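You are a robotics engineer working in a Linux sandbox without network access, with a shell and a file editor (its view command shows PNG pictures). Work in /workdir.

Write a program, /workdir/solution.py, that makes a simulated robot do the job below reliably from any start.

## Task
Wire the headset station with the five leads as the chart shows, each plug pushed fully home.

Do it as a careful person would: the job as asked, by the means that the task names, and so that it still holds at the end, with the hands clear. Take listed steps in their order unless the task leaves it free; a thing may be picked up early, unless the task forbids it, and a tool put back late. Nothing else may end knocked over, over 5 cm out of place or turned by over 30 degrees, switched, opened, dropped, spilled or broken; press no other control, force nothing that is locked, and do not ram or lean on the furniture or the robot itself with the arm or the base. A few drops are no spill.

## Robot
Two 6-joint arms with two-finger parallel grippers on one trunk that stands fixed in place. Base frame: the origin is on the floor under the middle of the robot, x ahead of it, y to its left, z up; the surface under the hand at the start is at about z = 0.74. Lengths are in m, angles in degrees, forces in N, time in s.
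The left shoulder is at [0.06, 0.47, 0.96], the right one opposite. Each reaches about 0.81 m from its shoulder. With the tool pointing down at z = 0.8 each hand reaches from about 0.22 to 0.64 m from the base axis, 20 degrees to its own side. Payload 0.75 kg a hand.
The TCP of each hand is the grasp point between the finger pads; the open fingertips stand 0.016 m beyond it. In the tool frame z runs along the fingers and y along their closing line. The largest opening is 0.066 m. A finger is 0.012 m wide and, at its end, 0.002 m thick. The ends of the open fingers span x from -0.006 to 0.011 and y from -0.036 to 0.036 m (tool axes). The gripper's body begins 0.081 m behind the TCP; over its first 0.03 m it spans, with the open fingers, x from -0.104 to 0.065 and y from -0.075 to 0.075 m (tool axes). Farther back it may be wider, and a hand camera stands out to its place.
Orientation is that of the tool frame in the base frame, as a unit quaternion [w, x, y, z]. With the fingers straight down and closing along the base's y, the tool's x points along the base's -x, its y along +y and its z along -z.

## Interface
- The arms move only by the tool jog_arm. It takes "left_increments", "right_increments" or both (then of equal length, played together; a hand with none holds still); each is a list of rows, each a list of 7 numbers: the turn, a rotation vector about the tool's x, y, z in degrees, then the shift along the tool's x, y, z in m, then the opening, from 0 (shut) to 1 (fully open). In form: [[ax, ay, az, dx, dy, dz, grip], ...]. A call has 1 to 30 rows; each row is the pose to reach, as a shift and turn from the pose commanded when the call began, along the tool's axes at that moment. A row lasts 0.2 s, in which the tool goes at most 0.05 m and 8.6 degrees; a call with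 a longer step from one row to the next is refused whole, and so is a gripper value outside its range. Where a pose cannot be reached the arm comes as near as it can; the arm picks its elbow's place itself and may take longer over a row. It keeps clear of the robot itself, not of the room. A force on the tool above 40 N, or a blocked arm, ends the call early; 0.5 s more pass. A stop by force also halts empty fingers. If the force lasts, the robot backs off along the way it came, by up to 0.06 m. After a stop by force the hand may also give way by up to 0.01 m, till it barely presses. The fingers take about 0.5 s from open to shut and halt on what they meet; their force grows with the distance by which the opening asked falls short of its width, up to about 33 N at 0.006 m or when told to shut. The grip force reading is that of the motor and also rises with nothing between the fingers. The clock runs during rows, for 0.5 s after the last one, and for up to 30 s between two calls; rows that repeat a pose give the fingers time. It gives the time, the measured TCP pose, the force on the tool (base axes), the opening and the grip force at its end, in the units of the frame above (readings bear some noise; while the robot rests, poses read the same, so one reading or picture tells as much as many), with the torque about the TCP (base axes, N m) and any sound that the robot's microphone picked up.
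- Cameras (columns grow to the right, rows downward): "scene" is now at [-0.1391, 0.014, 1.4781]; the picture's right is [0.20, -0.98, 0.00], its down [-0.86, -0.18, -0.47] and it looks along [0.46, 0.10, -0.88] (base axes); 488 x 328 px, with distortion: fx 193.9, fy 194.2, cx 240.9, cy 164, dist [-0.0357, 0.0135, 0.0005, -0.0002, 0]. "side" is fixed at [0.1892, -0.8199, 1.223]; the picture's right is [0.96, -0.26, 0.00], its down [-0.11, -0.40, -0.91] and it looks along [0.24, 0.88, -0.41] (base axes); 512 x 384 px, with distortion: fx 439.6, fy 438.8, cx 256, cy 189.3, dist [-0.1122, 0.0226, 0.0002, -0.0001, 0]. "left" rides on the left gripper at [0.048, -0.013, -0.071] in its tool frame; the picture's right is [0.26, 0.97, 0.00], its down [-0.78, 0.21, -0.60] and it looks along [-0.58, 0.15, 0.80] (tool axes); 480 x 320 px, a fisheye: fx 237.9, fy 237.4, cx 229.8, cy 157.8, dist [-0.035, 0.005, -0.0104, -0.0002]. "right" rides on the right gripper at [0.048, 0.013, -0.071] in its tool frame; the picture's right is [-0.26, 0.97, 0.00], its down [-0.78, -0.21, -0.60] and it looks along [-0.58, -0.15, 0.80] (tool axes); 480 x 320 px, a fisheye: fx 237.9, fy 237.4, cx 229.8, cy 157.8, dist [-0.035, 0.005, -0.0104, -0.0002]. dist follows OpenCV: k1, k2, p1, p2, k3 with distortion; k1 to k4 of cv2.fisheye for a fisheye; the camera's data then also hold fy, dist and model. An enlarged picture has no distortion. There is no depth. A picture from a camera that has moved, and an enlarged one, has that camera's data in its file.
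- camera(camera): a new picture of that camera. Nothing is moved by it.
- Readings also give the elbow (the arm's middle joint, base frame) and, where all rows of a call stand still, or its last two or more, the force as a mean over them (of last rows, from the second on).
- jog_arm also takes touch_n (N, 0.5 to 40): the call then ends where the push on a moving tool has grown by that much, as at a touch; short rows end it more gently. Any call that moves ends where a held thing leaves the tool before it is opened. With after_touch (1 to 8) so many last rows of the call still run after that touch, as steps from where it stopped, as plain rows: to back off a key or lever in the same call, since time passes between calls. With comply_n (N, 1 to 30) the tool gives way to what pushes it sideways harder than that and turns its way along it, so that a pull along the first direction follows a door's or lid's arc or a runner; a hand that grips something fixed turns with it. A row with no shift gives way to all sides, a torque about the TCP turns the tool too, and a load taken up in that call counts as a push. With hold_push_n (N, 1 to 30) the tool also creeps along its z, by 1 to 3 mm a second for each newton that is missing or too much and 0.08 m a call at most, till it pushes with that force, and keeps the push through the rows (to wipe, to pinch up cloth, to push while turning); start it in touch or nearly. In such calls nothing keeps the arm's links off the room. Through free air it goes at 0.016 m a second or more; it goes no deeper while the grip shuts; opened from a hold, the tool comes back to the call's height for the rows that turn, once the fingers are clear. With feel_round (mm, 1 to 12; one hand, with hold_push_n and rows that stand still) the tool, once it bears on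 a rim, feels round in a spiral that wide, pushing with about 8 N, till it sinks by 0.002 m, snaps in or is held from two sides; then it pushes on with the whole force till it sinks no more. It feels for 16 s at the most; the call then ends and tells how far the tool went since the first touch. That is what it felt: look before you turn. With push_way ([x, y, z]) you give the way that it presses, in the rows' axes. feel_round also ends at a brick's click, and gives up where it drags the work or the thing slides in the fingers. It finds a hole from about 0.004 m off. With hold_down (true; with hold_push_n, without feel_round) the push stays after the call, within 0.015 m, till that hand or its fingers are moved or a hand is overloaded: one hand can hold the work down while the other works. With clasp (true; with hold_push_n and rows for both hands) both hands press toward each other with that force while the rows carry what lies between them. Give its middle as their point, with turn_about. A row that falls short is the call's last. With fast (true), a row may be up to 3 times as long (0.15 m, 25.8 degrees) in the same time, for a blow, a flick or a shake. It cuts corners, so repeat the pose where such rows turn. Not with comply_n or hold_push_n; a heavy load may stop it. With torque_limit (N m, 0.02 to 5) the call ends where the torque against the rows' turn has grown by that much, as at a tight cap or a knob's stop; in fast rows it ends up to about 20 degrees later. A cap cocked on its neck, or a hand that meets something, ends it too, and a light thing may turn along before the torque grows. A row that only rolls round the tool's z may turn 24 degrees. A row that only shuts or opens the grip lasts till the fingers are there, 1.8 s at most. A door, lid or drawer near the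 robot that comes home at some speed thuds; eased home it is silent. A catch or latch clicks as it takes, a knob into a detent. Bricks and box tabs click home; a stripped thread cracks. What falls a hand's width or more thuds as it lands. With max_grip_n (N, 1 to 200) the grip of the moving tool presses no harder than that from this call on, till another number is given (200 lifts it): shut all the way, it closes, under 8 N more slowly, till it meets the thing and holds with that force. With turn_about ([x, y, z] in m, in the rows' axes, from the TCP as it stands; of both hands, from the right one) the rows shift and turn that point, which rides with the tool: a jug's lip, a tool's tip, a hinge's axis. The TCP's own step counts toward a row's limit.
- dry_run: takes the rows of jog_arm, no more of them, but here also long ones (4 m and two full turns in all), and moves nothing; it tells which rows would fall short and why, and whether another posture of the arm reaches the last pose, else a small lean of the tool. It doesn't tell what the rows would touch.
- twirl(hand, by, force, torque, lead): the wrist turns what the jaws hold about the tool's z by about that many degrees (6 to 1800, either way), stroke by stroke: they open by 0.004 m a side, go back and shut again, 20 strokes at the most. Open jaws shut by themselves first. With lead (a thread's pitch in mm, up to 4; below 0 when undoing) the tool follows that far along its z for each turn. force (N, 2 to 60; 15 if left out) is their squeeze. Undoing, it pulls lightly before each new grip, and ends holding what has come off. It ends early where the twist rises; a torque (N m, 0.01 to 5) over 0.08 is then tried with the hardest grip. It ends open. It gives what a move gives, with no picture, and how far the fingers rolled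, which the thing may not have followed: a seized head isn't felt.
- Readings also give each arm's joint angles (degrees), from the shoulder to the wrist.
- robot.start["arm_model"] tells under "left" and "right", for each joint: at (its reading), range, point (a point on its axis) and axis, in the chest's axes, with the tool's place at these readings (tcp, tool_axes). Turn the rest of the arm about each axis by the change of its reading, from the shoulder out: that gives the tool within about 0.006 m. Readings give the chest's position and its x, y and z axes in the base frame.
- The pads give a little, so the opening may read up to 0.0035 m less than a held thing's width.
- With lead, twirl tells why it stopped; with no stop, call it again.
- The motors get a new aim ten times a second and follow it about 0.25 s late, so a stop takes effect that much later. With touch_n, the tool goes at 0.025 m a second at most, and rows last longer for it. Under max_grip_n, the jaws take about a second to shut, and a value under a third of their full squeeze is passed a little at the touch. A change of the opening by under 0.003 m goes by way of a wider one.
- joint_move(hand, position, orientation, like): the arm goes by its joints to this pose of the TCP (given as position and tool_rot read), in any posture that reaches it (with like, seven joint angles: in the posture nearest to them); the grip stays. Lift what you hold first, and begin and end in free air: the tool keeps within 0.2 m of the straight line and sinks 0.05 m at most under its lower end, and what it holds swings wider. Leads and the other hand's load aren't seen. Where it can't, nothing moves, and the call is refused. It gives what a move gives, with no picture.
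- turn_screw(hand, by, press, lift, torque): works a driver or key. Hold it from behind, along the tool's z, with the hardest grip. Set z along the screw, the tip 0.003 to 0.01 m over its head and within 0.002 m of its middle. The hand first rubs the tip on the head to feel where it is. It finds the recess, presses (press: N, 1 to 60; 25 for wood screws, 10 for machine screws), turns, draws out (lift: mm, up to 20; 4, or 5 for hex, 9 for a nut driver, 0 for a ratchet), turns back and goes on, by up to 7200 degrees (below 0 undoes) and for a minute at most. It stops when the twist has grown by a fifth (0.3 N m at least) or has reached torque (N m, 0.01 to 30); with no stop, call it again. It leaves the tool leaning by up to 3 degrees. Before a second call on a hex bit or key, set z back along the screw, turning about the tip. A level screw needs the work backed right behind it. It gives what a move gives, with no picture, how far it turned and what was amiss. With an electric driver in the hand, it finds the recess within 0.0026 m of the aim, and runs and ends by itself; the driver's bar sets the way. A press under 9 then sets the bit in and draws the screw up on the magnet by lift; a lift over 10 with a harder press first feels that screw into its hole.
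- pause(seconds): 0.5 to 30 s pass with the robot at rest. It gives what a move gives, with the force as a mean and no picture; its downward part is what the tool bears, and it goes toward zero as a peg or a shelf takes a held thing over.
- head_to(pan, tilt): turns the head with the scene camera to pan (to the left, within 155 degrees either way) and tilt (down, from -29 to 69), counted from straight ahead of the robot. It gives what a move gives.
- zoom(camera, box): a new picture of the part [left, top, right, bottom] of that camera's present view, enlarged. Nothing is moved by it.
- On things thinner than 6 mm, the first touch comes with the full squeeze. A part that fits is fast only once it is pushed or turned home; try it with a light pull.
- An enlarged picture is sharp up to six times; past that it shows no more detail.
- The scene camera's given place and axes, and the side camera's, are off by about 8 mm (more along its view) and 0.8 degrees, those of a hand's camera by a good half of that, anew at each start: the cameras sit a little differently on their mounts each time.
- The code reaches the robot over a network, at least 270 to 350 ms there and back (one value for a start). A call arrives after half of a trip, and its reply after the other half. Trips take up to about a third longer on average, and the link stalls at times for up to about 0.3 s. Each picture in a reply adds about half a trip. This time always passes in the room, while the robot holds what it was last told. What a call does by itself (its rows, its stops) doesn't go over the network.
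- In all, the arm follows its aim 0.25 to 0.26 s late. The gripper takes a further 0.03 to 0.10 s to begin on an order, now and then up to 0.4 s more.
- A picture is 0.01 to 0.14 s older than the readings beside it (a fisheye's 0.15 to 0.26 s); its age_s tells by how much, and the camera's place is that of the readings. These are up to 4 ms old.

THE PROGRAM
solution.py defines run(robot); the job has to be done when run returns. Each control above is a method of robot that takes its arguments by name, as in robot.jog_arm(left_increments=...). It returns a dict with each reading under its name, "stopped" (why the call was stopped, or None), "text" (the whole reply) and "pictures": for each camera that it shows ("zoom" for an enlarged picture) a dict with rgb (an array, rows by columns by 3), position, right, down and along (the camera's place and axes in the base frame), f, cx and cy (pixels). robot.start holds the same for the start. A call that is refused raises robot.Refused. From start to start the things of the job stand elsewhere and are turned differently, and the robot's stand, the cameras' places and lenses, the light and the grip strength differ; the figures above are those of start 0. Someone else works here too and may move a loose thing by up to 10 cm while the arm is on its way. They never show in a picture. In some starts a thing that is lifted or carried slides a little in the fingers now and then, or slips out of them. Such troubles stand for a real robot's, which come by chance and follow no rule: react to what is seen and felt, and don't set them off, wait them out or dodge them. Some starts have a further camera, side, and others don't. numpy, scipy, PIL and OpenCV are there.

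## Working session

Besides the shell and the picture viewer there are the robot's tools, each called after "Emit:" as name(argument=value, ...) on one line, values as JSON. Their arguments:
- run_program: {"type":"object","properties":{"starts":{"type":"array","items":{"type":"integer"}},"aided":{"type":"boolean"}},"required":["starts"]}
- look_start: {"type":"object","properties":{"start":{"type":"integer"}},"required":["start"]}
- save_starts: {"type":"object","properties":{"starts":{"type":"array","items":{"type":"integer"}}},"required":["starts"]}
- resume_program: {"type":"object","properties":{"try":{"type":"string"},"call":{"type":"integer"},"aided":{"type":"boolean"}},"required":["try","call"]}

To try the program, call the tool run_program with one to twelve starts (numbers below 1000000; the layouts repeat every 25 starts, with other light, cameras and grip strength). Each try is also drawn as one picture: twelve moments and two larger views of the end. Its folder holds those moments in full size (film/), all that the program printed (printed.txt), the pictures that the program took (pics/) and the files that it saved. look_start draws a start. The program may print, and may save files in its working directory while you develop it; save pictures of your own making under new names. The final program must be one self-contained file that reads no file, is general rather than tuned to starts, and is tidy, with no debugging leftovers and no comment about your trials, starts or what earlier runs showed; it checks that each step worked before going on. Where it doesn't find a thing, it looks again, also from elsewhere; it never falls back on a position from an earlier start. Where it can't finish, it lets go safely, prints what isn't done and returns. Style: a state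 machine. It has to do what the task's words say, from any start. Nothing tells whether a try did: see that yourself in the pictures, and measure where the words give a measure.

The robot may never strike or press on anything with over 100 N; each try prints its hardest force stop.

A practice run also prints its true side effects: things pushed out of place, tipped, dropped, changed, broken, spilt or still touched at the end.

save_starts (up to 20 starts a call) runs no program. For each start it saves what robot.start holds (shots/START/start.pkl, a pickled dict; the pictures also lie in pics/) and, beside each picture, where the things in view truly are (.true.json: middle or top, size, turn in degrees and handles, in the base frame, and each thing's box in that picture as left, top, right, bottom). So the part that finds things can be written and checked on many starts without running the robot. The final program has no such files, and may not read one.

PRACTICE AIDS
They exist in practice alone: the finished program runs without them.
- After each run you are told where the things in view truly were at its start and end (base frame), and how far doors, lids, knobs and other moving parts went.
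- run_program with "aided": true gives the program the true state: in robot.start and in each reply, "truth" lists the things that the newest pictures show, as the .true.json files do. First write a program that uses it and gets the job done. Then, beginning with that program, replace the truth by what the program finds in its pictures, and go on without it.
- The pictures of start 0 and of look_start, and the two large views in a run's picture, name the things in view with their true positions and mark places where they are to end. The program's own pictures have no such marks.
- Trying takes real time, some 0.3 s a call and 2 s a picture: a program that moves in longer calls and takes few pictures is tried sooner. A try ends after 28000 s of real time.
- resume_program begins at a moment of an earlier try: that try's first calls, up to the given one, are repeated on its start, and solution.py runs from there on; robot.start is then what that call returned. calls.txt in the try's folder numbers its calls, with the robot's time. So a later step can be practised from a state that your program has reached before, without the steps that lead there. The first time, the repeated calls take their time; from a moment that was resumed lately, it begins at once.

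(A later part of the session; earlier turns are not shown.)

```bash
cd /workdir && cat src/10_geometry.py src/15_kinematics.py src/20_view.py
```

```text
# ---------------------------------------------------------------------------------------------
# Poses: 4 x 4 matrices, lengths in metres
# ---------------------------------------------------------------------------------------------

def pose(position=(0, 0, 0), rotation=np.eye(3)):
    """One pose, or an array of them."""
    matrix = np.zeros(np.broadcast_shapes(np.shape(position)[:-1], np.shape(rotation)[:-2]) + (4, 4))
    matrix[..., :3, :3], matrix[..., :3, 3], matrix[..., 3, 3] = rotation, position, 1
    return matrix


def turn(axes, *degrees):
    """A rotation about the named axes, each turned along with those before it; or an array of them."""
    matrix = np.eye(3)
    for axis, angle in zip(axes, map(np.radians, degrees)):
        still, a, b = {"x": (0, 1, 2), "y": (1, 2, 0), "z": (2, 0, 1)}[axis]
        single = np.zeros(np.shape(angle) + (3, 3))
        single[..., still, still] = 1
        single[..., a, a] = single[..., b, b] = np.cos(angle)
        single[..., a, b], single[..., b, a] = -np.sin(angle), np.sin(angle)
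        matrix = matrix @ single
    return matrix


def ahead(millimetres):
    return pose([millimetres * MM, 0, 0])


def up(millimetres):
    return pose([0, 0, millimetres * MM])


def inverse(matrix):
    return pose(-matrix[:3, :3].T @ matrix[:3, 3], matrix[:3, :3].T)


def apply(matrix, points):
    if matrix.ndim == 3:
        return points @ matrix[:, :3, :3].transpose(0, 2, 1) + matrix[:, None, :3, 3]
    return np.asarray(points, float) @ matrix[:3, :3].T + matrix[:3, 3]


def step_of(matrix):
    """A pose as six numbers: its shift, then its rotation vector in radians."""
    return np.concatenate([matrix[:3, 3], Rotation.from_matrix(matrix[:3, :3]).as_rotvec()])


def pose_of(step):
    return pose(step[:3], Rotation.from_rotvec(step[3:]).as_matrix())


def unit(vectors):
    vectors = np.asarray(vectors, float)
    return vectors / np.maximum(np.linalg.norm(vectors, axis=-1, keepdims=True), 1e-12)


def heading(matrix):
    """The direction of a pose's x axis seen from above, in degrees."""
    return math.degrees(math.atan2(matrix[1, 0], matrix[0, 0]))


def levelled(matrix):
    return pose(matrix[:3, 3], turn("z", heading(matrix)))


def distance(one, other):
    return float(np.linalg.norm(one[:3, 3] - other[:3, 3]))


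def box(xs, ys, zs):
    return np.array(list(itertools.product(xs, ys, zs)), float)


def wrapped(degrees):
    return (degrees + 180.0) % 360.0 - 180.0


def spread(millimetres, degrees):
    """Standard deviations of a pose step, from shifts in mm and turns in degrees."""
    return np.concatenate([np.broadcast_to(millimetres, 3) * MM, np.radians(np.broadcast_to(degrees, 3))])


# ---------------------------------------------------------------------------------------------
# The arms' kinematics. Joints, in degrees: base, shoulder, elbow, forearm roll, wrist, wrist roll
# ---------------------------------------------------------------------------------------------

SIDE = {"left": 1, "right": -1}
UPPER_ARM, FOREARM, HAND_LENGTH = np.array([0.06, 0.0, 0.30]), 0.30, 0.1995
LOWEST, HIGHEST = np.array([-120, -60, 25, -150, 9, -170]), np.array([120, 69.5, 165, 150, 122, 170])
EASY_ROOM = np.array([20, 16, 20, 80, 24, 30])
TOOL_AXES = np.array([[0, 0, 1], [0, 1, 0], [-1, 0, 0]], float)


def shoulder(side):
    return np.array([0.06, 0.47 * SIDE[side], 0.96])


def forward(side, joints):
    sign = SIDE[side]
    upper = pose(shoulder(side), turn("zy", -sign * joints[0], joints[1]))
    lower = upper @ pose(UPPER_ARM, turn("y", joints[2] - 90))
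    wrist = lower @ pose([FOREARM, 0, 0], turn("xyx", -sign * joints[3], joints[4], -sign * joints[5]))
    return wrist @ pose([HAND_LENGTH, 0, 0], TOOL_AXES)


def backward(side, tool):
    """The joints for a tool pose, or an array of them, with the elbow up and the wrist bent down."""
    def slope(rise, run):
        return np.degrees(np.arctan2(rise, run))

    def corner(a, b, opposite):
        return np.degrees(np.arccos(np.clip((a * a + b * b - opposite ** 2) / (2 * a * b), -1, 1)))

    x, y, z = np.moveaxis(tool[..., :3, 3] - HAND_LENGTH * tool[..., :3, 2] - shoulder(side), -1, 0)
    upper, span, offset = np.linalg.norm(UPPER_ARM), np.sqrt(x * x + y * y + z * z), slope(*UPPER_ARM[::2])
    base = slope(y, x)
    lift = slope(np.hypot(x, y), z) - corner(upper, span, FOREARM) - offset
    elbow = 180 - corner(upper, FOREARM, span) + offset
    rest = turn("yz", 90 - lift - elbow, -base) @ tool[..., :3, :3] @ TOOL_AXES.T
    bend = np.degrees(np.arccos(np.clip(rest[..., 0, 0], -1, 1)))
    roll, spin = slope(rest[..., 1, 0], -rest[..., 2, 0]), slope(rest[..., 0, 1], rest[..., 0, 2])
    return np.stack([-SIDE[side] * base, lift, elbow, -SIDE[side] * roll, bend, -SIDE[side] * spin], axis=-1)


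def strain(side, tool):
    """0 for an easy posture; it grows near a joint's limit or a straight wrist, and is infinite beyond."""
    joints = backward(side, tool)
    room = np.minimum(joints - LOWEST, HIGHEST - joints)
    return np.where(room > 0, np.clip(1 - room / EASY_ROOM, 0, 1) ** 2, np.inf).sum(axis=-1)


def jacobian(side, joints):
    """How the TCP shifts (m) and turns (rad) in the base frame, per degree of each joint."""
    here, columns = forward(side, joints), []
    for change in np.eye(6) * 0.01:
        there = forward(side, joints + change)
        columns.append(step_of(pose(there[:3, 3] - here[:3, 3], there[:3, :3] @ here[:3, :3].T)) / 0.01)
    return np.array(columns).T


def line(start, end, shift=0.03, degrees=6.0):
    """Poses from start, left out, to end, in steps no longer than those given."""
    whole = step_of(inverse(start) @ end)
    count = math.ceil(max(np.linalg.norm(whole[:3]) / shift, math.degrees(np.linalg.norm(whole[3:])) / degrees, 1))
    return [start @ pose_of(whole * k / count) for k in range(1, count + 1)]


def sweep(side, start, end, shift):
    """Like a line, but the tool turns as the joints take it: the wrist neither straightens nor wraps."""
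    first, last = backward(side, start), backward(side, end)
    count = math.ceil(max(distance(start, end) / shift, np.abs(last - first).max() / 7.5, 1))
    return [pose(start[:3, 3] + share * (end - start)[:3, 3], forward(side, first + share * (last - first))[:3, :3])
            for share in np.arange(1, count + 1) / count]


def aim(position, yaw=0.0, tilt=0.0):
    """A tool pose: fingers down, leaning ahead by tilt, closing across the direction yaw."""
    return pose(position, turn("zy", yaw, -tilt) @ np.diag([-1.0, 1.0, -1.0]))


# ---------------------------------------------------------------------------------------------
# Pictures, and fitting a model's edges to them
# ---------------------------------------------------------------------------------------------

class View:
    """An enlarged picture. Points are given to it in its own frame: right, down, along."""

    def __init__(self, picture):
        self.rgb = np.asarray(picture["rgb"], np.float32)
        self.f, self.centre = float(picture["f"]), np.array([picture["cx"], picture["cy"]], float)
        u, _, vt = np.linalg.svd(np.array([picture["right"], picture["down"], picture["along"]], float).T)
        self.pose = pose(picture["position"], u @ vt)
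        self.height, self.width = self.rgb.shape[:2]
        self.smooth = cv2.GaussianBlur(self.rgb, (0, 0), 0.9)
        self.grey = self.smooth.mean(axis=2)
        self.hidden = np.zeros((self.height, self.width), np.uint8)

    def project(self, points):
        return self.f * points[..., :2] / np.maximum(points[..., 2:], 1e-3) + self.centre

    def ray(self, pixels):
        flat = (np.asarray(pixels, float) - self.centre) / self.f
        return np.concatenate([flat, np.ones(flat.shape[:-1] + (1,))], axis=-1)

    def pixels_of(self, points):
        """Where points of the base frame appear."""
        return self.project(apply(inverse(self.pose), points))

    def on_level(self, height, pixels=None):
        """The points of the base frame that pixels show on a level plane; by default, of all pixels."""
        if pixels is None:
            pixels = np.stack(np.meshgrid(np.arange(self.width), np.arange(self.height)), axis=-1)
        rays = self.ray(pixels) @ self.pose[:3, :3].T
        return self.pose[:3, 3] + rays * (height - self.pose[2, 3]) / np.minimum(rays[..., 2:], -1e-3)

    def hull(self, points):
        """The indices of those points that make their outline."""
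        return cv2.convexHull(self.project(points).astype(np.float32), returnPoints=False)[:, 0]

    def covered(self, solids, margin=0):
        """A mask of what the convex solids cover, widened by a margin in pixels."""
        mask = np.zeros_like(self.hidden)
        for points in solids:
            corners = np.round(np.clip(self.project(points)[self.hull(points)], -2e4, 2e4)).astype(np.int32)
            cv2.fillConvexPoly(mask, corners, 1)
            if margin >= 1:
                cv2.polylines(mask, [corners], True, 1, int(2 * margin))
        return mask

    @contextlib.contextmanager
    def hiding(self, solids, margin):
        """For a while, what these solids cover is left out of every fit."""
        before, self.hidden = self.hidden, self.hidden | self.covered(solids, margin)
        yield
        self.hidden = before

    def visible(self, pixels, hidden=None):
        hidden = self.hidden if hidden is None else hidden
        u, v = np.round(np.clip(pixels, -1e4, 1e4)).astype(int).reshape(-1, 2).T
        inside = (u >= 3) & (v >= 3) & (u < self.width - 3) & (v < self.height - 3)
        inside[inside] = hidden[v[inside], u[inside]] == 0
        return inside.reshape(pixels.shape[:-1])


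def sample(image, pixels):
    grid = np.asarray(pixels, np.float32)
    return cv2.remap(image, grid[..., 0], grid[..., 1], cv2.INTER_LINEAR, borderMode=cv2.BORDER_REPLICATE)


@dataclass
class Edges:
    """Points on a model's edges, each with the edge's direction and a direction across it."""
    points: np.ndarray
    along: np.ndarray
    across: np.ndarray
    sign: np.ndarray      # 1 or -1: the picture's value rises or falls across the edge; 0: either
    weight: np.ndarray

    def only(self, keep):
        return Edges(*(part[keep] for part in vars(self).values()))

    @staticmethod
    def join(parts):
        return Edges(*(np.concatenate(column) for column in zip(*(vars(part).values() for part in parts))))

    @staticmethod
    def around(corners, spacing, across, sign, weight=1.0):
        """The edges of a closed polygon; across(points, along) tells the way across each."""
        sides = np.roll(corners, -1, axis=0) - corners
        ends = np.cumsum(np.linalg.norm(sides, axis=1))
        marks = np.arange(spacing / 2, max(ends[-1], spacing), spacing)
        side = np.minimum(np.searchsorted(ends, marks), len(ends) - 1)
        along = unit(sides[side])
        points = corners[side] + sides[side] - along * (ends[side] - marks)[:, None]
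        ones = np.ones(len(points))
        return Edges(points, along, across(points, along), sign * ones, weight * ones)


@dataclass
class Fit:
    pose: np.ndarray      # the model in the view's frame
    share: float          # of the edge points in view, the share that lies on an edge
    count: int            # how many those are
    sigma: np.ndarray     # how well the picture alone fixes the pose


def seek_edges(view, image, placed, edges, reach):
    """Looks across each edge for the picture's own. Returns pixels, normals, offsets and contrasts."""
    points = apply(placed, edges.points)
    pixels = view.project(points)
    tangent = unit(view.project(points + 1e-4 * edges.along @ placed[:3, :3].T) - pixels)
    normal = tangent[:, ::-1] * [1, -1]
    side = view.project(points + 1e-4 * edges.across @ placed[:3, :3].T) - pixels
    normal *= np.where((normal * side).sum(axis=1) < 0, -1, 1)[:, None]
    steps = np.arange(-math.ceil(reach) - 2, math.ceil(reach) + 3)
    line = pixels[:, None] + steps[None, :, None] * normal[:, None]
    profile = sum(sample(image, line + shift * tangent[:, None]) for shift in (-2, 0, 2)) / 3
    slope = (profile[:, 2:] - profile[:, :-2]) / 2
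    if slope.ndim == 3:
        signed = slope[..., 0] * edges.sign[:, None]
        either = np.linalg.norm(slope, axis=2)
        slope = np.where(edges.sign[:, None] == 0, either, np.where(signed > 0, either, 0))
    else:
        slope = np.where(edges.sign[:, None] == 0, np.abs(slope), slope * edges.sign[:, None])
    before, here, after, offsets = slope[:, :-2], slope[:, 1:-1], slope[:, 2:], steps[2:-2]
    peaks = (here >= before) & (here > after) & view.visible(line[:, 2:-2])
    score = np.where(peaks, np.maximum(here, 0), 0) * np.exp(-0.5 * (offsets / (0.7 * reach)) ** 2)
    rows, best = np.arange(len(score)), score.argmax(axis=1)
    before, here, after = before[rows, best], here[rows, best], after[rows, best]
    fine = 0.5 * (before - after) / np.minimum(before - 2 * here + after, -1e-6)
    return pixels, normal, offsets[best] + np.clip(fine, -1, 1), np.where(score[rows, best] > 0, here, 0)


def fit_edges(view, image, model, start, expected, sigma, reaches):
    """Moves a model from a start onto the picture's edges, drawn toward an expected pose.

    model(pose) gives its Edges; sigma is the doubt of the expected pose in the model's own axes;
    reaches are how far to look in each round, in metres at the model.
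    """
    placed, fit = start, Fit(start, 0.0, 0, np.full(6, np.inf))
    for reach in reaches:
        edges = model(placed)
        edges = edges.only(view.visible(view.project(apply(placed, edges.points))))
        if len(edges.points) < 12:
            return Fit(placed, 0.0, 0, np.full(6, np.inf))
        scale = view.f / np.median(apply(placed, edges.points)[:, 2])
        reach = max(reach * scale, 2.5)
        pixels, normal, offset, contrast = seek_edges(view, image, placed, edges, reach)
        targets = pixels + normal * offset[:, None]
        typical = max(np.percentile(contrast, 70), 1.0)
        trust = edges.weight * np.clip(contrast / (0.4 * typical), 0, 1) ** 2
        for tolerance in (0.6 * reach, 0.35 * reach, 0.25 * reach):
            points = apply(placed, edges.points)
            error = ((targets - view.project(points)) * normal).sum(axis=1)
            weight = trust / (1 + (error / max(tolerance, 0.7)) ** 2) ** 2
            depth = points[:, 2:]
            pull = view.f / depth * np.hstack([normal, -(normal * points[:, :2]).sum(axis=1, keepdims=True) / depth])
            pull = pull @ placed[:3, :3]
            jacobian = np.hstack([pull, np.cross(edges.points, pull)])
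            information = jacobian.T @ (jacobian * weight[:, None]) / EDGE_NOISE ** 2
            drift = step_of(inverse(expected) @ placed)
            gradient = jacobian.T @ (weight * error) / EDGE_NOISE ** 2 - drift / sigma ** 2
            placed = placed @ pose_of(np.linalg.solve(information + np.diag(sigma ** -2.0), gradient))
        error = ((targets - view.project(apply(placed, edges.points))) * normal).sum(axis=1)
        good = (np.abs(error) < max(1.2, 0.15 * MM * scale)) & (contrast > 0.2 * typical)
        covariance = np.linalg.inv(information + np.diag(spread(1000, 180) ** -2.0))
        fit = Fit(placed, float(np.average(good, weights=edges.weight)), int(good.sum()), np.sqrt(np.diag(covariance)))
    return fit


def outline(view, placed, solid, hidden, sign, weight=1.0, spacing=3.0):
    """The edges of a convex solid's outline, about every so many pixels, where no mask hides them."""
    seen = apply(placed, solid)
    order = view.hull(seen)
    eye, middle = inverse(placed)[:3, 3], solid.mean(axis=0)

    def outward(points, along):
        across = unit(np.cross(points - eye, along))
        return across * np.sign(((points - middle) * across).sum(axis=1, keepdims=True))

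    edges = Edges.around(solid[order], spacing * np.median(seen[:, 2]) / view.f, outward, sign, weight)
    return edges.only(view.visible(view.project(apply(placed, edges.points)), hidden))
```

```bash
cd /workdir && cat src/30_faces.py src/35_hand.py src/40_plugs.py src/42_station.py | cut -c1-220
```

```text
# ---------------------------------------------------------------------------------------------
# The devices. A device's frame lies in the middle of its front, level with its sockets:
# x points into the device, y to the left, z up.
# ---------------------------------------------------------------------------------------------

TABLE = 0.74
SOCKET_HEIGHT = 0.028


@dataclass(frozen=True)
class Port:
    """A socket and the label over it, in mm."""
    label: str
    y: float
    hole: tuple           # width and height; a round one has its diameter alone
    text: tuple           # the label's shift to the left, its base line, and its letters' scales


@dataclass(frozen=True)
class Device:
    name: str
    size: tuple           # depth, width, height in mm
    ink: int              # 1: light print on a dark case; -1: dark print
    ports: tuple

    def port(self, label):
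        return next(port for port in self.ports if port.label == label)


DEVICES = {device.name: device for device in (
    Device("charger", (80, 81, 51), -1, (Port("INPUT", 0, (9.44, 3.45), (0.05, 11.26, 7.58, 7.05)),)),
    Device("power supply", (96, 105, 53), 1, (Port("USB", 25.9, (13.08, 5.46), (0.24, 11.3, 7.55, 7.51)),
                                              Port("DC", -25.9, (6.27,), (0.24, 11.3, 7.63, 7.53)))),
    Device("link unit", (84, 146, 51), 1, (Port("DC", 49.8, (6.27,), (0.27, 11.24, 7.57, 7.23)),
                                           Port("VIDEO", 0, (14.99, 5.46), (0.13, 11.24, 7.57, 7.23)),
                                           Port("USB", -49.8, (13.08, 5.46), (0.04, 11.24, 7.57, 7.23)))),
    Device("mini computer", (120, 156, 57), -1, (Port("USB", 51.8, (13.12, 5.56), (0.23, 11.29, 7.54, 7.5)),
                                                 Port("VIDEO", 0, (15.04, 5.56), (0.06, 11.29, 7.54, 7.5)),
                                                 Port("LAN", -51.8, (12.89, 8.81), (0.14, 11.11, 7.78, 7.71)))),
    Device("router", (76, 86, 51), -1, (Port("LAN", 0, (12.79, 8.86), (0.12, 11.11, 7.64, 7.23)),)),
)}


def lettering(text):
    """A label's outlines, centred and of height 1, each running anticlockwise round its ink."""
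    outlines, pen = [], 0
    for letter in text:
        advance, shapes = GLYPHS[letter]
        for index, shape in enumerate(shapes.split("|")):
            corners = np.array([point.split(",") for point in shape.split()], np.float32)
            anticlockwise = cv2.contourArea(corners, oriented=True) > 0
            outlines.append((corners if anticlockwise == (index == 0) else corners[::-1]) + [pen, 0])
        pen += advance
    return [(corners - [pen / 2, 0]) / 100 for corners in outlines]


@functools.cache
def face_shapes(device):
    """What is drawn on a front: polygons (to the right and up, in mm), each with 1 if light or -1 if dark."""
    shapes = []
    for port in device.ports:
        shift, base, *scales = port.text
        shapes += [(corners * scales + [-port.y - shift, base], device.ink) for corners in lettering(port.label)]
        if len(port.hole) == 2:
            hole = np.array([[-1, -1], [1, -1], [1, 1], [-1, 1]]) * np.array(port.hole) / 2
        else:
            hole = ring(port.hole[0] / 2, 24)
        shapes.append((hole + [-port.y, 0], -1))
    return shapes


def ring(radius, count):
    angles = np.arange(count) * 2 * np.pi / count
    return radius * np.stack([np.cos(angles), np.sin(angles)], axis=1)


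def on_face(points):
    """Points of a front's drawing in its device's frame."""
    return np.stack([0 * points[..., 0], -points[..., 0], points[..., 1]], axis=-1) * MM


@functools.cache
def face_edges(device):
    return Edges.join([Edges.around(on_face(corners), 0.5 * MM, lambda _, along: np.cross([-1, 0, 0], along), sign)
                       for corners, sign in face_shapes(device)])


def band(image, fine):
    return cv2.GaussianBlur(image, (0, 0), fine) - cv2.GaussianBlur(image, (0, 0), 2.7 * fine)


@functools.lru_cache(maxsize=400)
def face_pattern(device, port, density, roll):
    """The drawing round a port as a picture with so many pixels a mm; also the port's place in it."""
    half, above, below = (round(density * length) + 12 for length in (74, 22, 8))
    pattern = np.zeros((above + below, 2 * half), np.float32)
    for sign in (1, -1):
        outlines = [((corners + [port.y, 0]) @ turn("z", roll)[:2, :2].T * [density, -density] + [half, above]) * 16
                    for corners, shade in face_shapes(device) if shade == sign and abs(corners[0, 0] + port.y) < 74]
        layer = np.zeros(pattern.shape, np.uint8)
        cv2.fillPoly(layer, [np.round(corners).astype(np.int32) for corners in outlines], 255, cv2.LINE_AA, 4)
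        pattern += layer / 255 * sign
    return band(pattern, 1.3), (half, above)


def search_face(view, device, port, expected, slack, sizes, rolls):
    """The likeliest poses of a front whose port appears within slack of where it is expected."""
    density = 2.0
    at_port = expected @ pose([0, port.y * MM, 0])
    reach = round(slack / MM * density)
    half, above, below = (round(density * max(sizes) * length) + 13 + reach for length in (74, 22, 8))
    grid = np.stack(np.meshgrid(np.arange(-half, half), np.arange(above, -below, -1)), axis=-1) / density
    pixels = view.project(apply(at_port, on_face(grid)))
    seen = view.visible(pixels).astype(np.float32)
    shrink = view.f / at_port[2, 3] * MM / density
    detail = band(sample(cv2.GaussianBlur(view.grey, (0, 0), 0.4 * shrink), pixels), 1.3)
    detail *= cv2.erode(seen, np.ones((5, 5))) / np.sqrt(cv2.GaussianBlur(detail ** 2 * seen, (0, 0), 7) + 2)
    found = []
    for size, roll in itertools.product(sizes, rolls):
        pattern, (u, v) = face_pattern(device, port, round(density * size, 3), roll)
        window = np.s_[above - v - reach:above - v + reach + pattern.shape[0],
                       half - u - reach:half - u + reach + pattern.shape[1]]
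        score = cv2.matchTemplate(detail[window], pattern, cv2.TM_CCORR)
        score /= size * np.sqrt(cv2.matchTemplate(seen[window], pattern ** 2, cv2.TM_CCORR).clip(0) + 4)
        _, best, _, (right, down) = cv2.minMaxLoc(score)
        place = apply(at_port, on_face(np.array([right - reach, reach - down]) / density)) / size
        found.append((best, pose(place, at_port[:3, :3] @ turn("x", -roll)) @ pose([0, -port.y * MM, 0])))
    return [placed for _, placed in sorted(found, key=lambda item: -item[0])[:3]]


def fit_round_port(view, device, port, starts, expected, sigma):
    """The best fit of a front's drawing from several starts; its doubt is that at the port."""
    at_port, whole = pose([0, port.y * MM, 0]), face_edges(device)
    edges = Edges(whole.points - at_port[:3, 3], whole.along, whole.across, whole.sign, whole.weight)
    reaches = np.array([1.5, 1.2, 1.0, 0.8, 0.6, 0.5, 0.4]) * MM
    fits = [fit_edges(view, view.grey, lambda _: edges, start @ at_port, expected @ at_port, sigma, reaches)
            for start in starts]
    fit = max(fits, key=lambda fit: fit.count * fit.share)
    return Fit(fit.pose @ inverse(at_port), fit.share, fit.count, fit.sigma)


def fit_face(view, device, port, expected, sure):
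    """The pose of a device's front in a view, or None. Sure: it was measured before."""
    if sure:
        starts = search_face(view, device, port, expected, 14 * MM, (0.92, 0.96, 1.0, 1.04, 1.08), (0,))
    else:
        starts = search_face(view, device, port, expected, 40 * MM, np.exp(np.arange(-6, 7) * 0.045), (-6, -2, 2, 6))
    fit = fit_round_port(view, device, port, starts, expected, spread(8, 2.5) if sure else spread(25, 5))
    return fit if fit.share > 0.55 and fit.count >= 100 else None


def fit_port(view, device, port, expected):
    """The place of a socket in a view that shows only a strip of the front; or None."""
    for slack in (4, 12):
        starts = [expected, *search_face(view, device, port, expected, slack * MM, (1.0,), (0,))]
        fit = fit_round_port(view, device, port, starts, expected, spread(0.4 * slack, 0.5))
        if fit.share > 0.65 and fit.count >= 45:
            return apply(fit.pose, [0, port.y * MM, 0])
    return None


def port_marks(port):
    """The part of a front, from a socket's middle, that its hole, its rim and its label take."""
    half_width, half_height = port.hole[0] / 2 + 2, port.hole[-1] / 2 + 2
    return np.vstack([box([0], (-half_width, half_width), [-half_height]), box([0], (-17, 17), (10, 20))]) * MM


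# ---------------------------------------------------------------------------------------------
# The fingers as their camera sees them: convex solids in the tool frame, in mm, shut
# ---------------------------------------------------------------------------------------------

FULL_OPENING = 0.066
FINGER = np.array([[4.9, -0.2, 16], [-4.9, -0.2, 16], [4.9, 1.2, 16], [-4.9, 1.2, 16],
                   [16.1, 5.7, -40], [-25.1, 5.5, -40], [16.7, 26, -40], [-25.1, 26, -40]])
KNUCKLE = np.array([[x, y, z] for y in (8.2, 29) for x, z in
                    ((15.5, -37), (21, -43), (24.5, -47), (26.3, -50.5), (26, -54), (21, -59), (-31, -59), (-25, -40))])
KNUCKLE_BASE = np.array(list(itertools.product((-31, 20), (9, 40), (-57, -70))))


def fingers(width, parts=(FINGER, KNUCKLE, KNUCKLE_BASE)):
    return [(part * MM + [0, width / 2, 0]) * [1, side, 1] for part in parts for side in (-1, 1)]


def fit_mount(view, told, width):
    """Where a hand's camera truly sits in the tool frame, from its view of the open fingers; or None."""
    shade = 60 * np.log(view.grey + 10)

    def model(placed):
        hidden = view.covered([apply(placed, part) for part in fingers(width, (KNUCKLE, KNUCKLE_BASE))], 12)
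        return Edges.join([outline(view, placed, finger, hidden, 1) for finger in fingers(width, (FINGER,))])

    def agreement(placed):
        edges = model(placed)
        _, _, offset, contrast = seek_edges(view, shade, placed, edges, 8)
        return np.sum(np.minimum(contrast, 8) * np.exp(-(offset / 6) ** 2)) / (len(offset) + 30)

    expected, shifts = inverse(told), np.arange(-5, 6) * 2.2 * MM
    reaches = np.array([3, 2.5, 2, 1.5, 1, 0.7, 0.5]) * MM
    fits = []
    for depth in np.arange(-3, 4) * 4 * MM:
        start = max((pose([x, y, depth]) @ expected for x in shifts for y in shifts), key=agreement)
        fits.append(fit_edges(view, shade, model, start, expected, spread(8, 0.5), reaches))
    fit = max(fits, key=lambda fit: fit.count * fit.share ** 2)
    return inverse(fit.pose) if fit.share > 0.8 and fit.count > 120 else None


# ---------------------------------------------------------------------------------------------
# The plugs. A plug's frame lies in the middle of its body's front: x along the tip, y to the left
# ---------------------------------------------------------------------------------------------

BOOT = (9.0, 4.0, 2.8)    # the sleeve behind a plug: its length and its two radii, in mm


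@dataclass(frozen=True)
class Plug:
    name: str
    body: tuple           # length, width, height in mm
    tip: tuple
    round: bool = False
    tipped: bool = False

    def shapes(self):
        """Itself and, unless it is round, what it is when it lies on its side."""
        on_side = [(length, height, width) for length, width, height in (self.body, self.tip)]
        return [self] if self.round else [self, Plug(self.name, *on_side, tipped=True)]


@dataclass
class Lying:
    """A loose plug: its shape as it lies, its pose in the base frame, and how well it was made out."""
    shape: Plug
    pose: np.ndarray
    score: float

    @property
    def middle(self):
        return apply(self.pose, [-self.shape.body[0] / 2 * MM, 0, 0])

    def apart(self, other):
        return float(np.linalg.norm((self.middle - other.middle)[:2]))

    def overlaps(self, other):
        along, across, _ = apply(inverse(self.pose), other.middle) / MM
        length, width = self.shape.body[0], (self.shape.body[1] + other.shape.body[1]) / 2
        return abs(along + length / 2) < 0.8 * length and abs(across) < 0.75 * width


USB_A = Plug("USB-A", (32.1, 18, 9.8), (9, 12, 4.5))
USB_C = Plug("USB-C", (28, 13.6, 8.8), (7, 8.3, 2.6))
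HDMI = Plug("HDMI", (32.4, 21, 11.2), (8.6, 14, 4.5))
RJ45 = Plug("RJ45", (27.9, 14.4, 12.8), (12.6, 11.7, 8))
BARREL = Plug("barrel", (30, 11.8, 11.8), (9, 5.5, 5.5), True)
STRETCH = Plug("stretch of a lead", (20, 4.4, 4.4), (2, 4, 4), True)


def lathed(profile):
    return np.vstack([np.insert(ring(radius, 24), 0, x, axis=1) for x, radius in profile]) * MM


@functools.cache
def plug_solids(plug):
    """A plug's body, tip and boot as convex solids."""
    length, width, _ = plug.body
    boot = lathed([(-length, BOOT[1]), (-length - BOOT[0], BOOT[2])])
    if plug.round:
        body = lathed([(x, width / 2 - inset) for depth, inset in ((0, 1.1), (0.33, 0.33), (1.1, 0))
                       for x in (-depth, depth - length)])
        tip = lathed([(0, plug.tip[1] / 2), (plug.tip[0] - 1.5, plug.tip[1] / 2), (plug.tip[0], plug.tip[1] / 2 - 1)])
        return body, tip, boot
    radius, corners = 1.7, np.array(list(itertools.product((-1, 1), repeat=3)))
    octant = unit([point for point in itertools.product((0, 0.4, 1), repeat=3) if max(point) == 1])
    body = np.vstack([corner * (np.array(plug.body) / 2 - radius + radius * octant) for corner in corners])
    tip = np.array([[x, y * (plug.tip[1] / 2 - inset), z * (plug.tip[2] / 2 - inset)] for _, y, z in corners[:4]
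                    for x, inset in ((0, 0), (plug.tip[0] - 1.8, 0), (plug.tip[0], 0.9))])
    return (body - [length / 2, 0, 0]) * MM, tip * MM, boot


@functools.cache
def plug_with_lead(plug):
    """The same, and the room in which the first stretch of its lead may lie."""
    end = -plug.body[0] - BOOT[0]
    return *plug_solids(plug), lathed([(end + 1, 3.2), (end - 8, 4), (end - 22, 5.5)])


def plug_edges(view, plug, placed):
    body, tip, boot, lead = plug_with_lead(plug)
    behind_boot = view.covered([apply(placed, boot)], 3)
    on_body = view.covered([apply(placed, body)], 3)
    return Edges.join([outline(view, placed, body, view.hidden | behind_boot, 0),
                       outline(view, placed, tip, view.hidden | on_body, 0, 0.3),
                       outline(view, placed, boot, view.hidden | on_body | view.covered([apply(placed, lead)]), 0)])


def fit_plug(view, plug, start, expected, sigma, reach=3):
    """A plug's pose in a view, from a start within about reach mm of it."""
    middle = ahead(-plug.body[0] / 2)

    def model(placed):
        edges = plug_edges(view, plug, placed @ inverse(middle))
        edges.points = edges.points - middle[:3, 3]
        return edges

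    reaches = np.array([reach, reach, 0.7 * reach, 1.5, 1.2, 0.9, 0.7, 0.5]) * MM
    fit = fit_edges(view, view.smooth, model, start @ middle, expected @ middle, sigma, reaches)
    return Fit(fit.pose @ inverse(middle), fit.share, fit.count, fit.sigma)


def best_fit(fits):
    return max(fits, key=lambda fit: fit.count * fit.share ** 2)


def squared(held):
    """A plug's pose in the tool frame once the pads have centred it and turned it square."""
    along = unit(held[:3, 0] * [1, 0, 1])
    return pose(held[:3, 3] * [1, 0, 1], np.stack([along, [0, 1, 0], np.cross(along, [0, 1, 0])], axis=1))


def fit_held(view, plug, tool, held):
    """The pose in a view of a plug between the fingers, where it may have slid or swivelled; or None."""
    expected, sigma = tool @ squared(held), spread([3, 0.6, 2], [1, 6, 1])
    fit = fit_plug(view, plug, tool @ held, expected, sigma, 2)
    if fit.share < 0.85:
        middle = ahead(-plug.body[0] / 2)
        starts = [expected @ middle @ pose([x * MM, 0, z * MM], turn("y", pitch)) @ inverse(middle)
                  for x, z in ((0, 0), (4, 0), (-4, 0), (0, -3)) for pitch in (-12, 0, 12)]
        fit = best_fit([fit] + [fit_plug(view, plug, start, expected, 1.5 * sigma) for start in starts])
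    return fit if fit.share > 0.6 and fit.count > 40 else None


def seated_gap(view, plug, home):
    """By how many mm a plug in a socket falls short of the front; None if there is no plug in it."""
    starts = [home @ pose([-gap * MM, 0, 0], turn("z", yaw)) for gap in np.arange(0, plug.tip[0], 3) for yaw in (-7, 0, 7)]
    fit = best_fit(fit_plug(view, plug, start, start, spread([5, 1, 0.7], [2, 3, 3]), 2) for start in starts)
    return -(inverse(home) @ fit.pose)[0, 3] / MM if fit.share > 0.6 and fit.count > 40 else None


# ---------------------------------------------------------------------------------------------
# The station: the chart, and what is known of the devices and sockets
# ---------------------------------------------------------------------------------------------

@dataclass(frozen=True)
class Socket:
    colour: str
    device: Device
    port: Port
    plug: Plug

    def __str__(self):
        return f"{self.colour} lead, {self.device.name} {self.port.label}"


CHART = tuple(Socket(colour, DEVICES[name], DEVICES[name].port(label), plug) for colour, name, label, plug in (
    ("white", "charger", "INPUT", USB_C), ("white", "power supply", "USB", USB_A),
    ("red", "power supply", "DC", BARREL), ("red", "link unit", "DC", BARREL),
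    ("black", "link unit", "VIDEO", HDMI), ("black", "mini computer", "VIDEO", HDMI),
    ("blue", "link unit", "USB", USB_A), ("blue", "mini computer", "USB", USB_A),
    ("yellow", "mini computer", "LAN", RJ45), ("yellow", "router", "LAN", RJ45)))

DEVICE_GAP = 0.045        # between neighbours in the row, roughly
ANTENNAS = np.array([[0.06, -0.04, 0.0], [0.1, 0.04, 0.1]])
PLATFORM = np.array([[-0.3, -0.7, 0.0], [0.175, 0.7, 0.85]])


def partner(socket):
    return next(other for other in CHART if other.colour == socket.colour and other != socket)


def case(device):
    """The lowest and the highest corner of a device's case, in its frame."""
    depth, width, height = np.array(device.size) * MM
    return np.array([[0, -width / 2, -SOCKET_HEIGHT], [depth, width / 2, height - SOCKET_HEIGHT]])


def envelope(plug):
    """The same for a plug's body and boot."""
    length, width, height = np.array(plug.body) * MM
    return np.array([[-length - BOOT[0] * MM, -width / 2, -height / 2], [0, width / 2, height / 2]])


class Station:
    def __init__(self, link_middle):
        """Begins with a guess at the row of devices, from the middle of the link unit."""
        link = DEVICES["link unit"]
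        widths = np.array([device.size[1] * MM + DEVICE_GAP for device in DEVICES.values()])
        places = dict(zip(DEVICES.values(), widths / 2 - np.cumsum(widths)))
        self.fronts = {device: pose(link_middle + [-link.size[0] / 2 * MM, y - places[link], 0])
                       for device, y in places.items()}
        self.found = set()        # devices whose front a hand camera has measured
        self.filled = set()       # sockets with a plug in them

    def shift(self, device, step):
        """Corrects a front by a measured step, and along with it those that are still guessed."""
        for other in set(self.fronts) - self.found | {device}:
            self.fronts[other] = pose(step) @ self.fronts[other]
        self.found.add(device)

    def straighten(self):
        """Turns every front square to the row that the measured ones make."""
        places = np.array([self.fronts[device][:3, 3] for device in self.found])
        x, y, _ = (places - places.mean(axis=0)).T
        facing = turn("z", -math.degrees(math.atan2(x @ y, y @ y + 0.1)))
        self.fronts = {device: pose(front[:3, 3], facing) for device, front in self.fronts.items()}

    def home(self, socket):
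        """The pose of a plug that is fully home in a socket."""
        return self.fronts[socket.device] @ pose([0, socket.port.y * MM, 0])

    def boxes(self, apart_from=None):
        """What stands on the table: the frame and the two corners of each thing's box."""
        return ([(front, case(device)) for device, front in self.fronts.items()]
                + [(self.home(socket), envelope(socket.plug)) for socket in self.filled - {apart_from}])

    def solids(self):
        margin = np.array([[-1, -3, -1], [1, 3, 3]]) * MM
        return [apply(frame, box(*(corners + margin).T)) for frame, corners in self.boxes()]

    def clearance(self, points, apart_from=None):
        """How near the points come to a device, a seated plug or the robot's platform."""
        nearest = math.inf
        for frame, (low, high) in self.boxes(apart_from) + [(self.fronts[DEVICES["router"]], ANTENNAS), (pose(), PLATFORM)]:
            local = apply(inverse(frame), points)
            nearest = min(nearest, np.maximum(low - local, local - high).max(axis=1).min())
        return nearest

    def gap(self, places):
        """How far each place on the table lies from the nearest device."""
        gaps = []
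        for device, front in self.fronts.items():
            local, (low, high) = apply(inverse(front), places)[..., :2], case(device)[:, :2]
            gaps.append(np.linalg.norm(np.maximum(np.maximum(low - local, local - high), 0), axis=-1))
        return np.min(gaps, axis=0)

    def faces(self, places):
        """Which places lie on the part of the table before the devices."""
        x, y, _ = np.array([front[:3, 3] for front in self.fronts.values()])[::-1].T
        return (places[..., 0] < np.interp(places[..., 1], y, x) + 0.008) & (np.abs(places[..., 1] - y.mean()) < 0.52)

    def lane(self):
        """The x up to which a plug can be carried along the row."""
        return min(front[0, 3] for front in self.fronts.values()) - 0.055


# ---------------------------------------------------------------------------------------------
# Finding things on the table
# ---------------------------------------------------------------------------------------------
```

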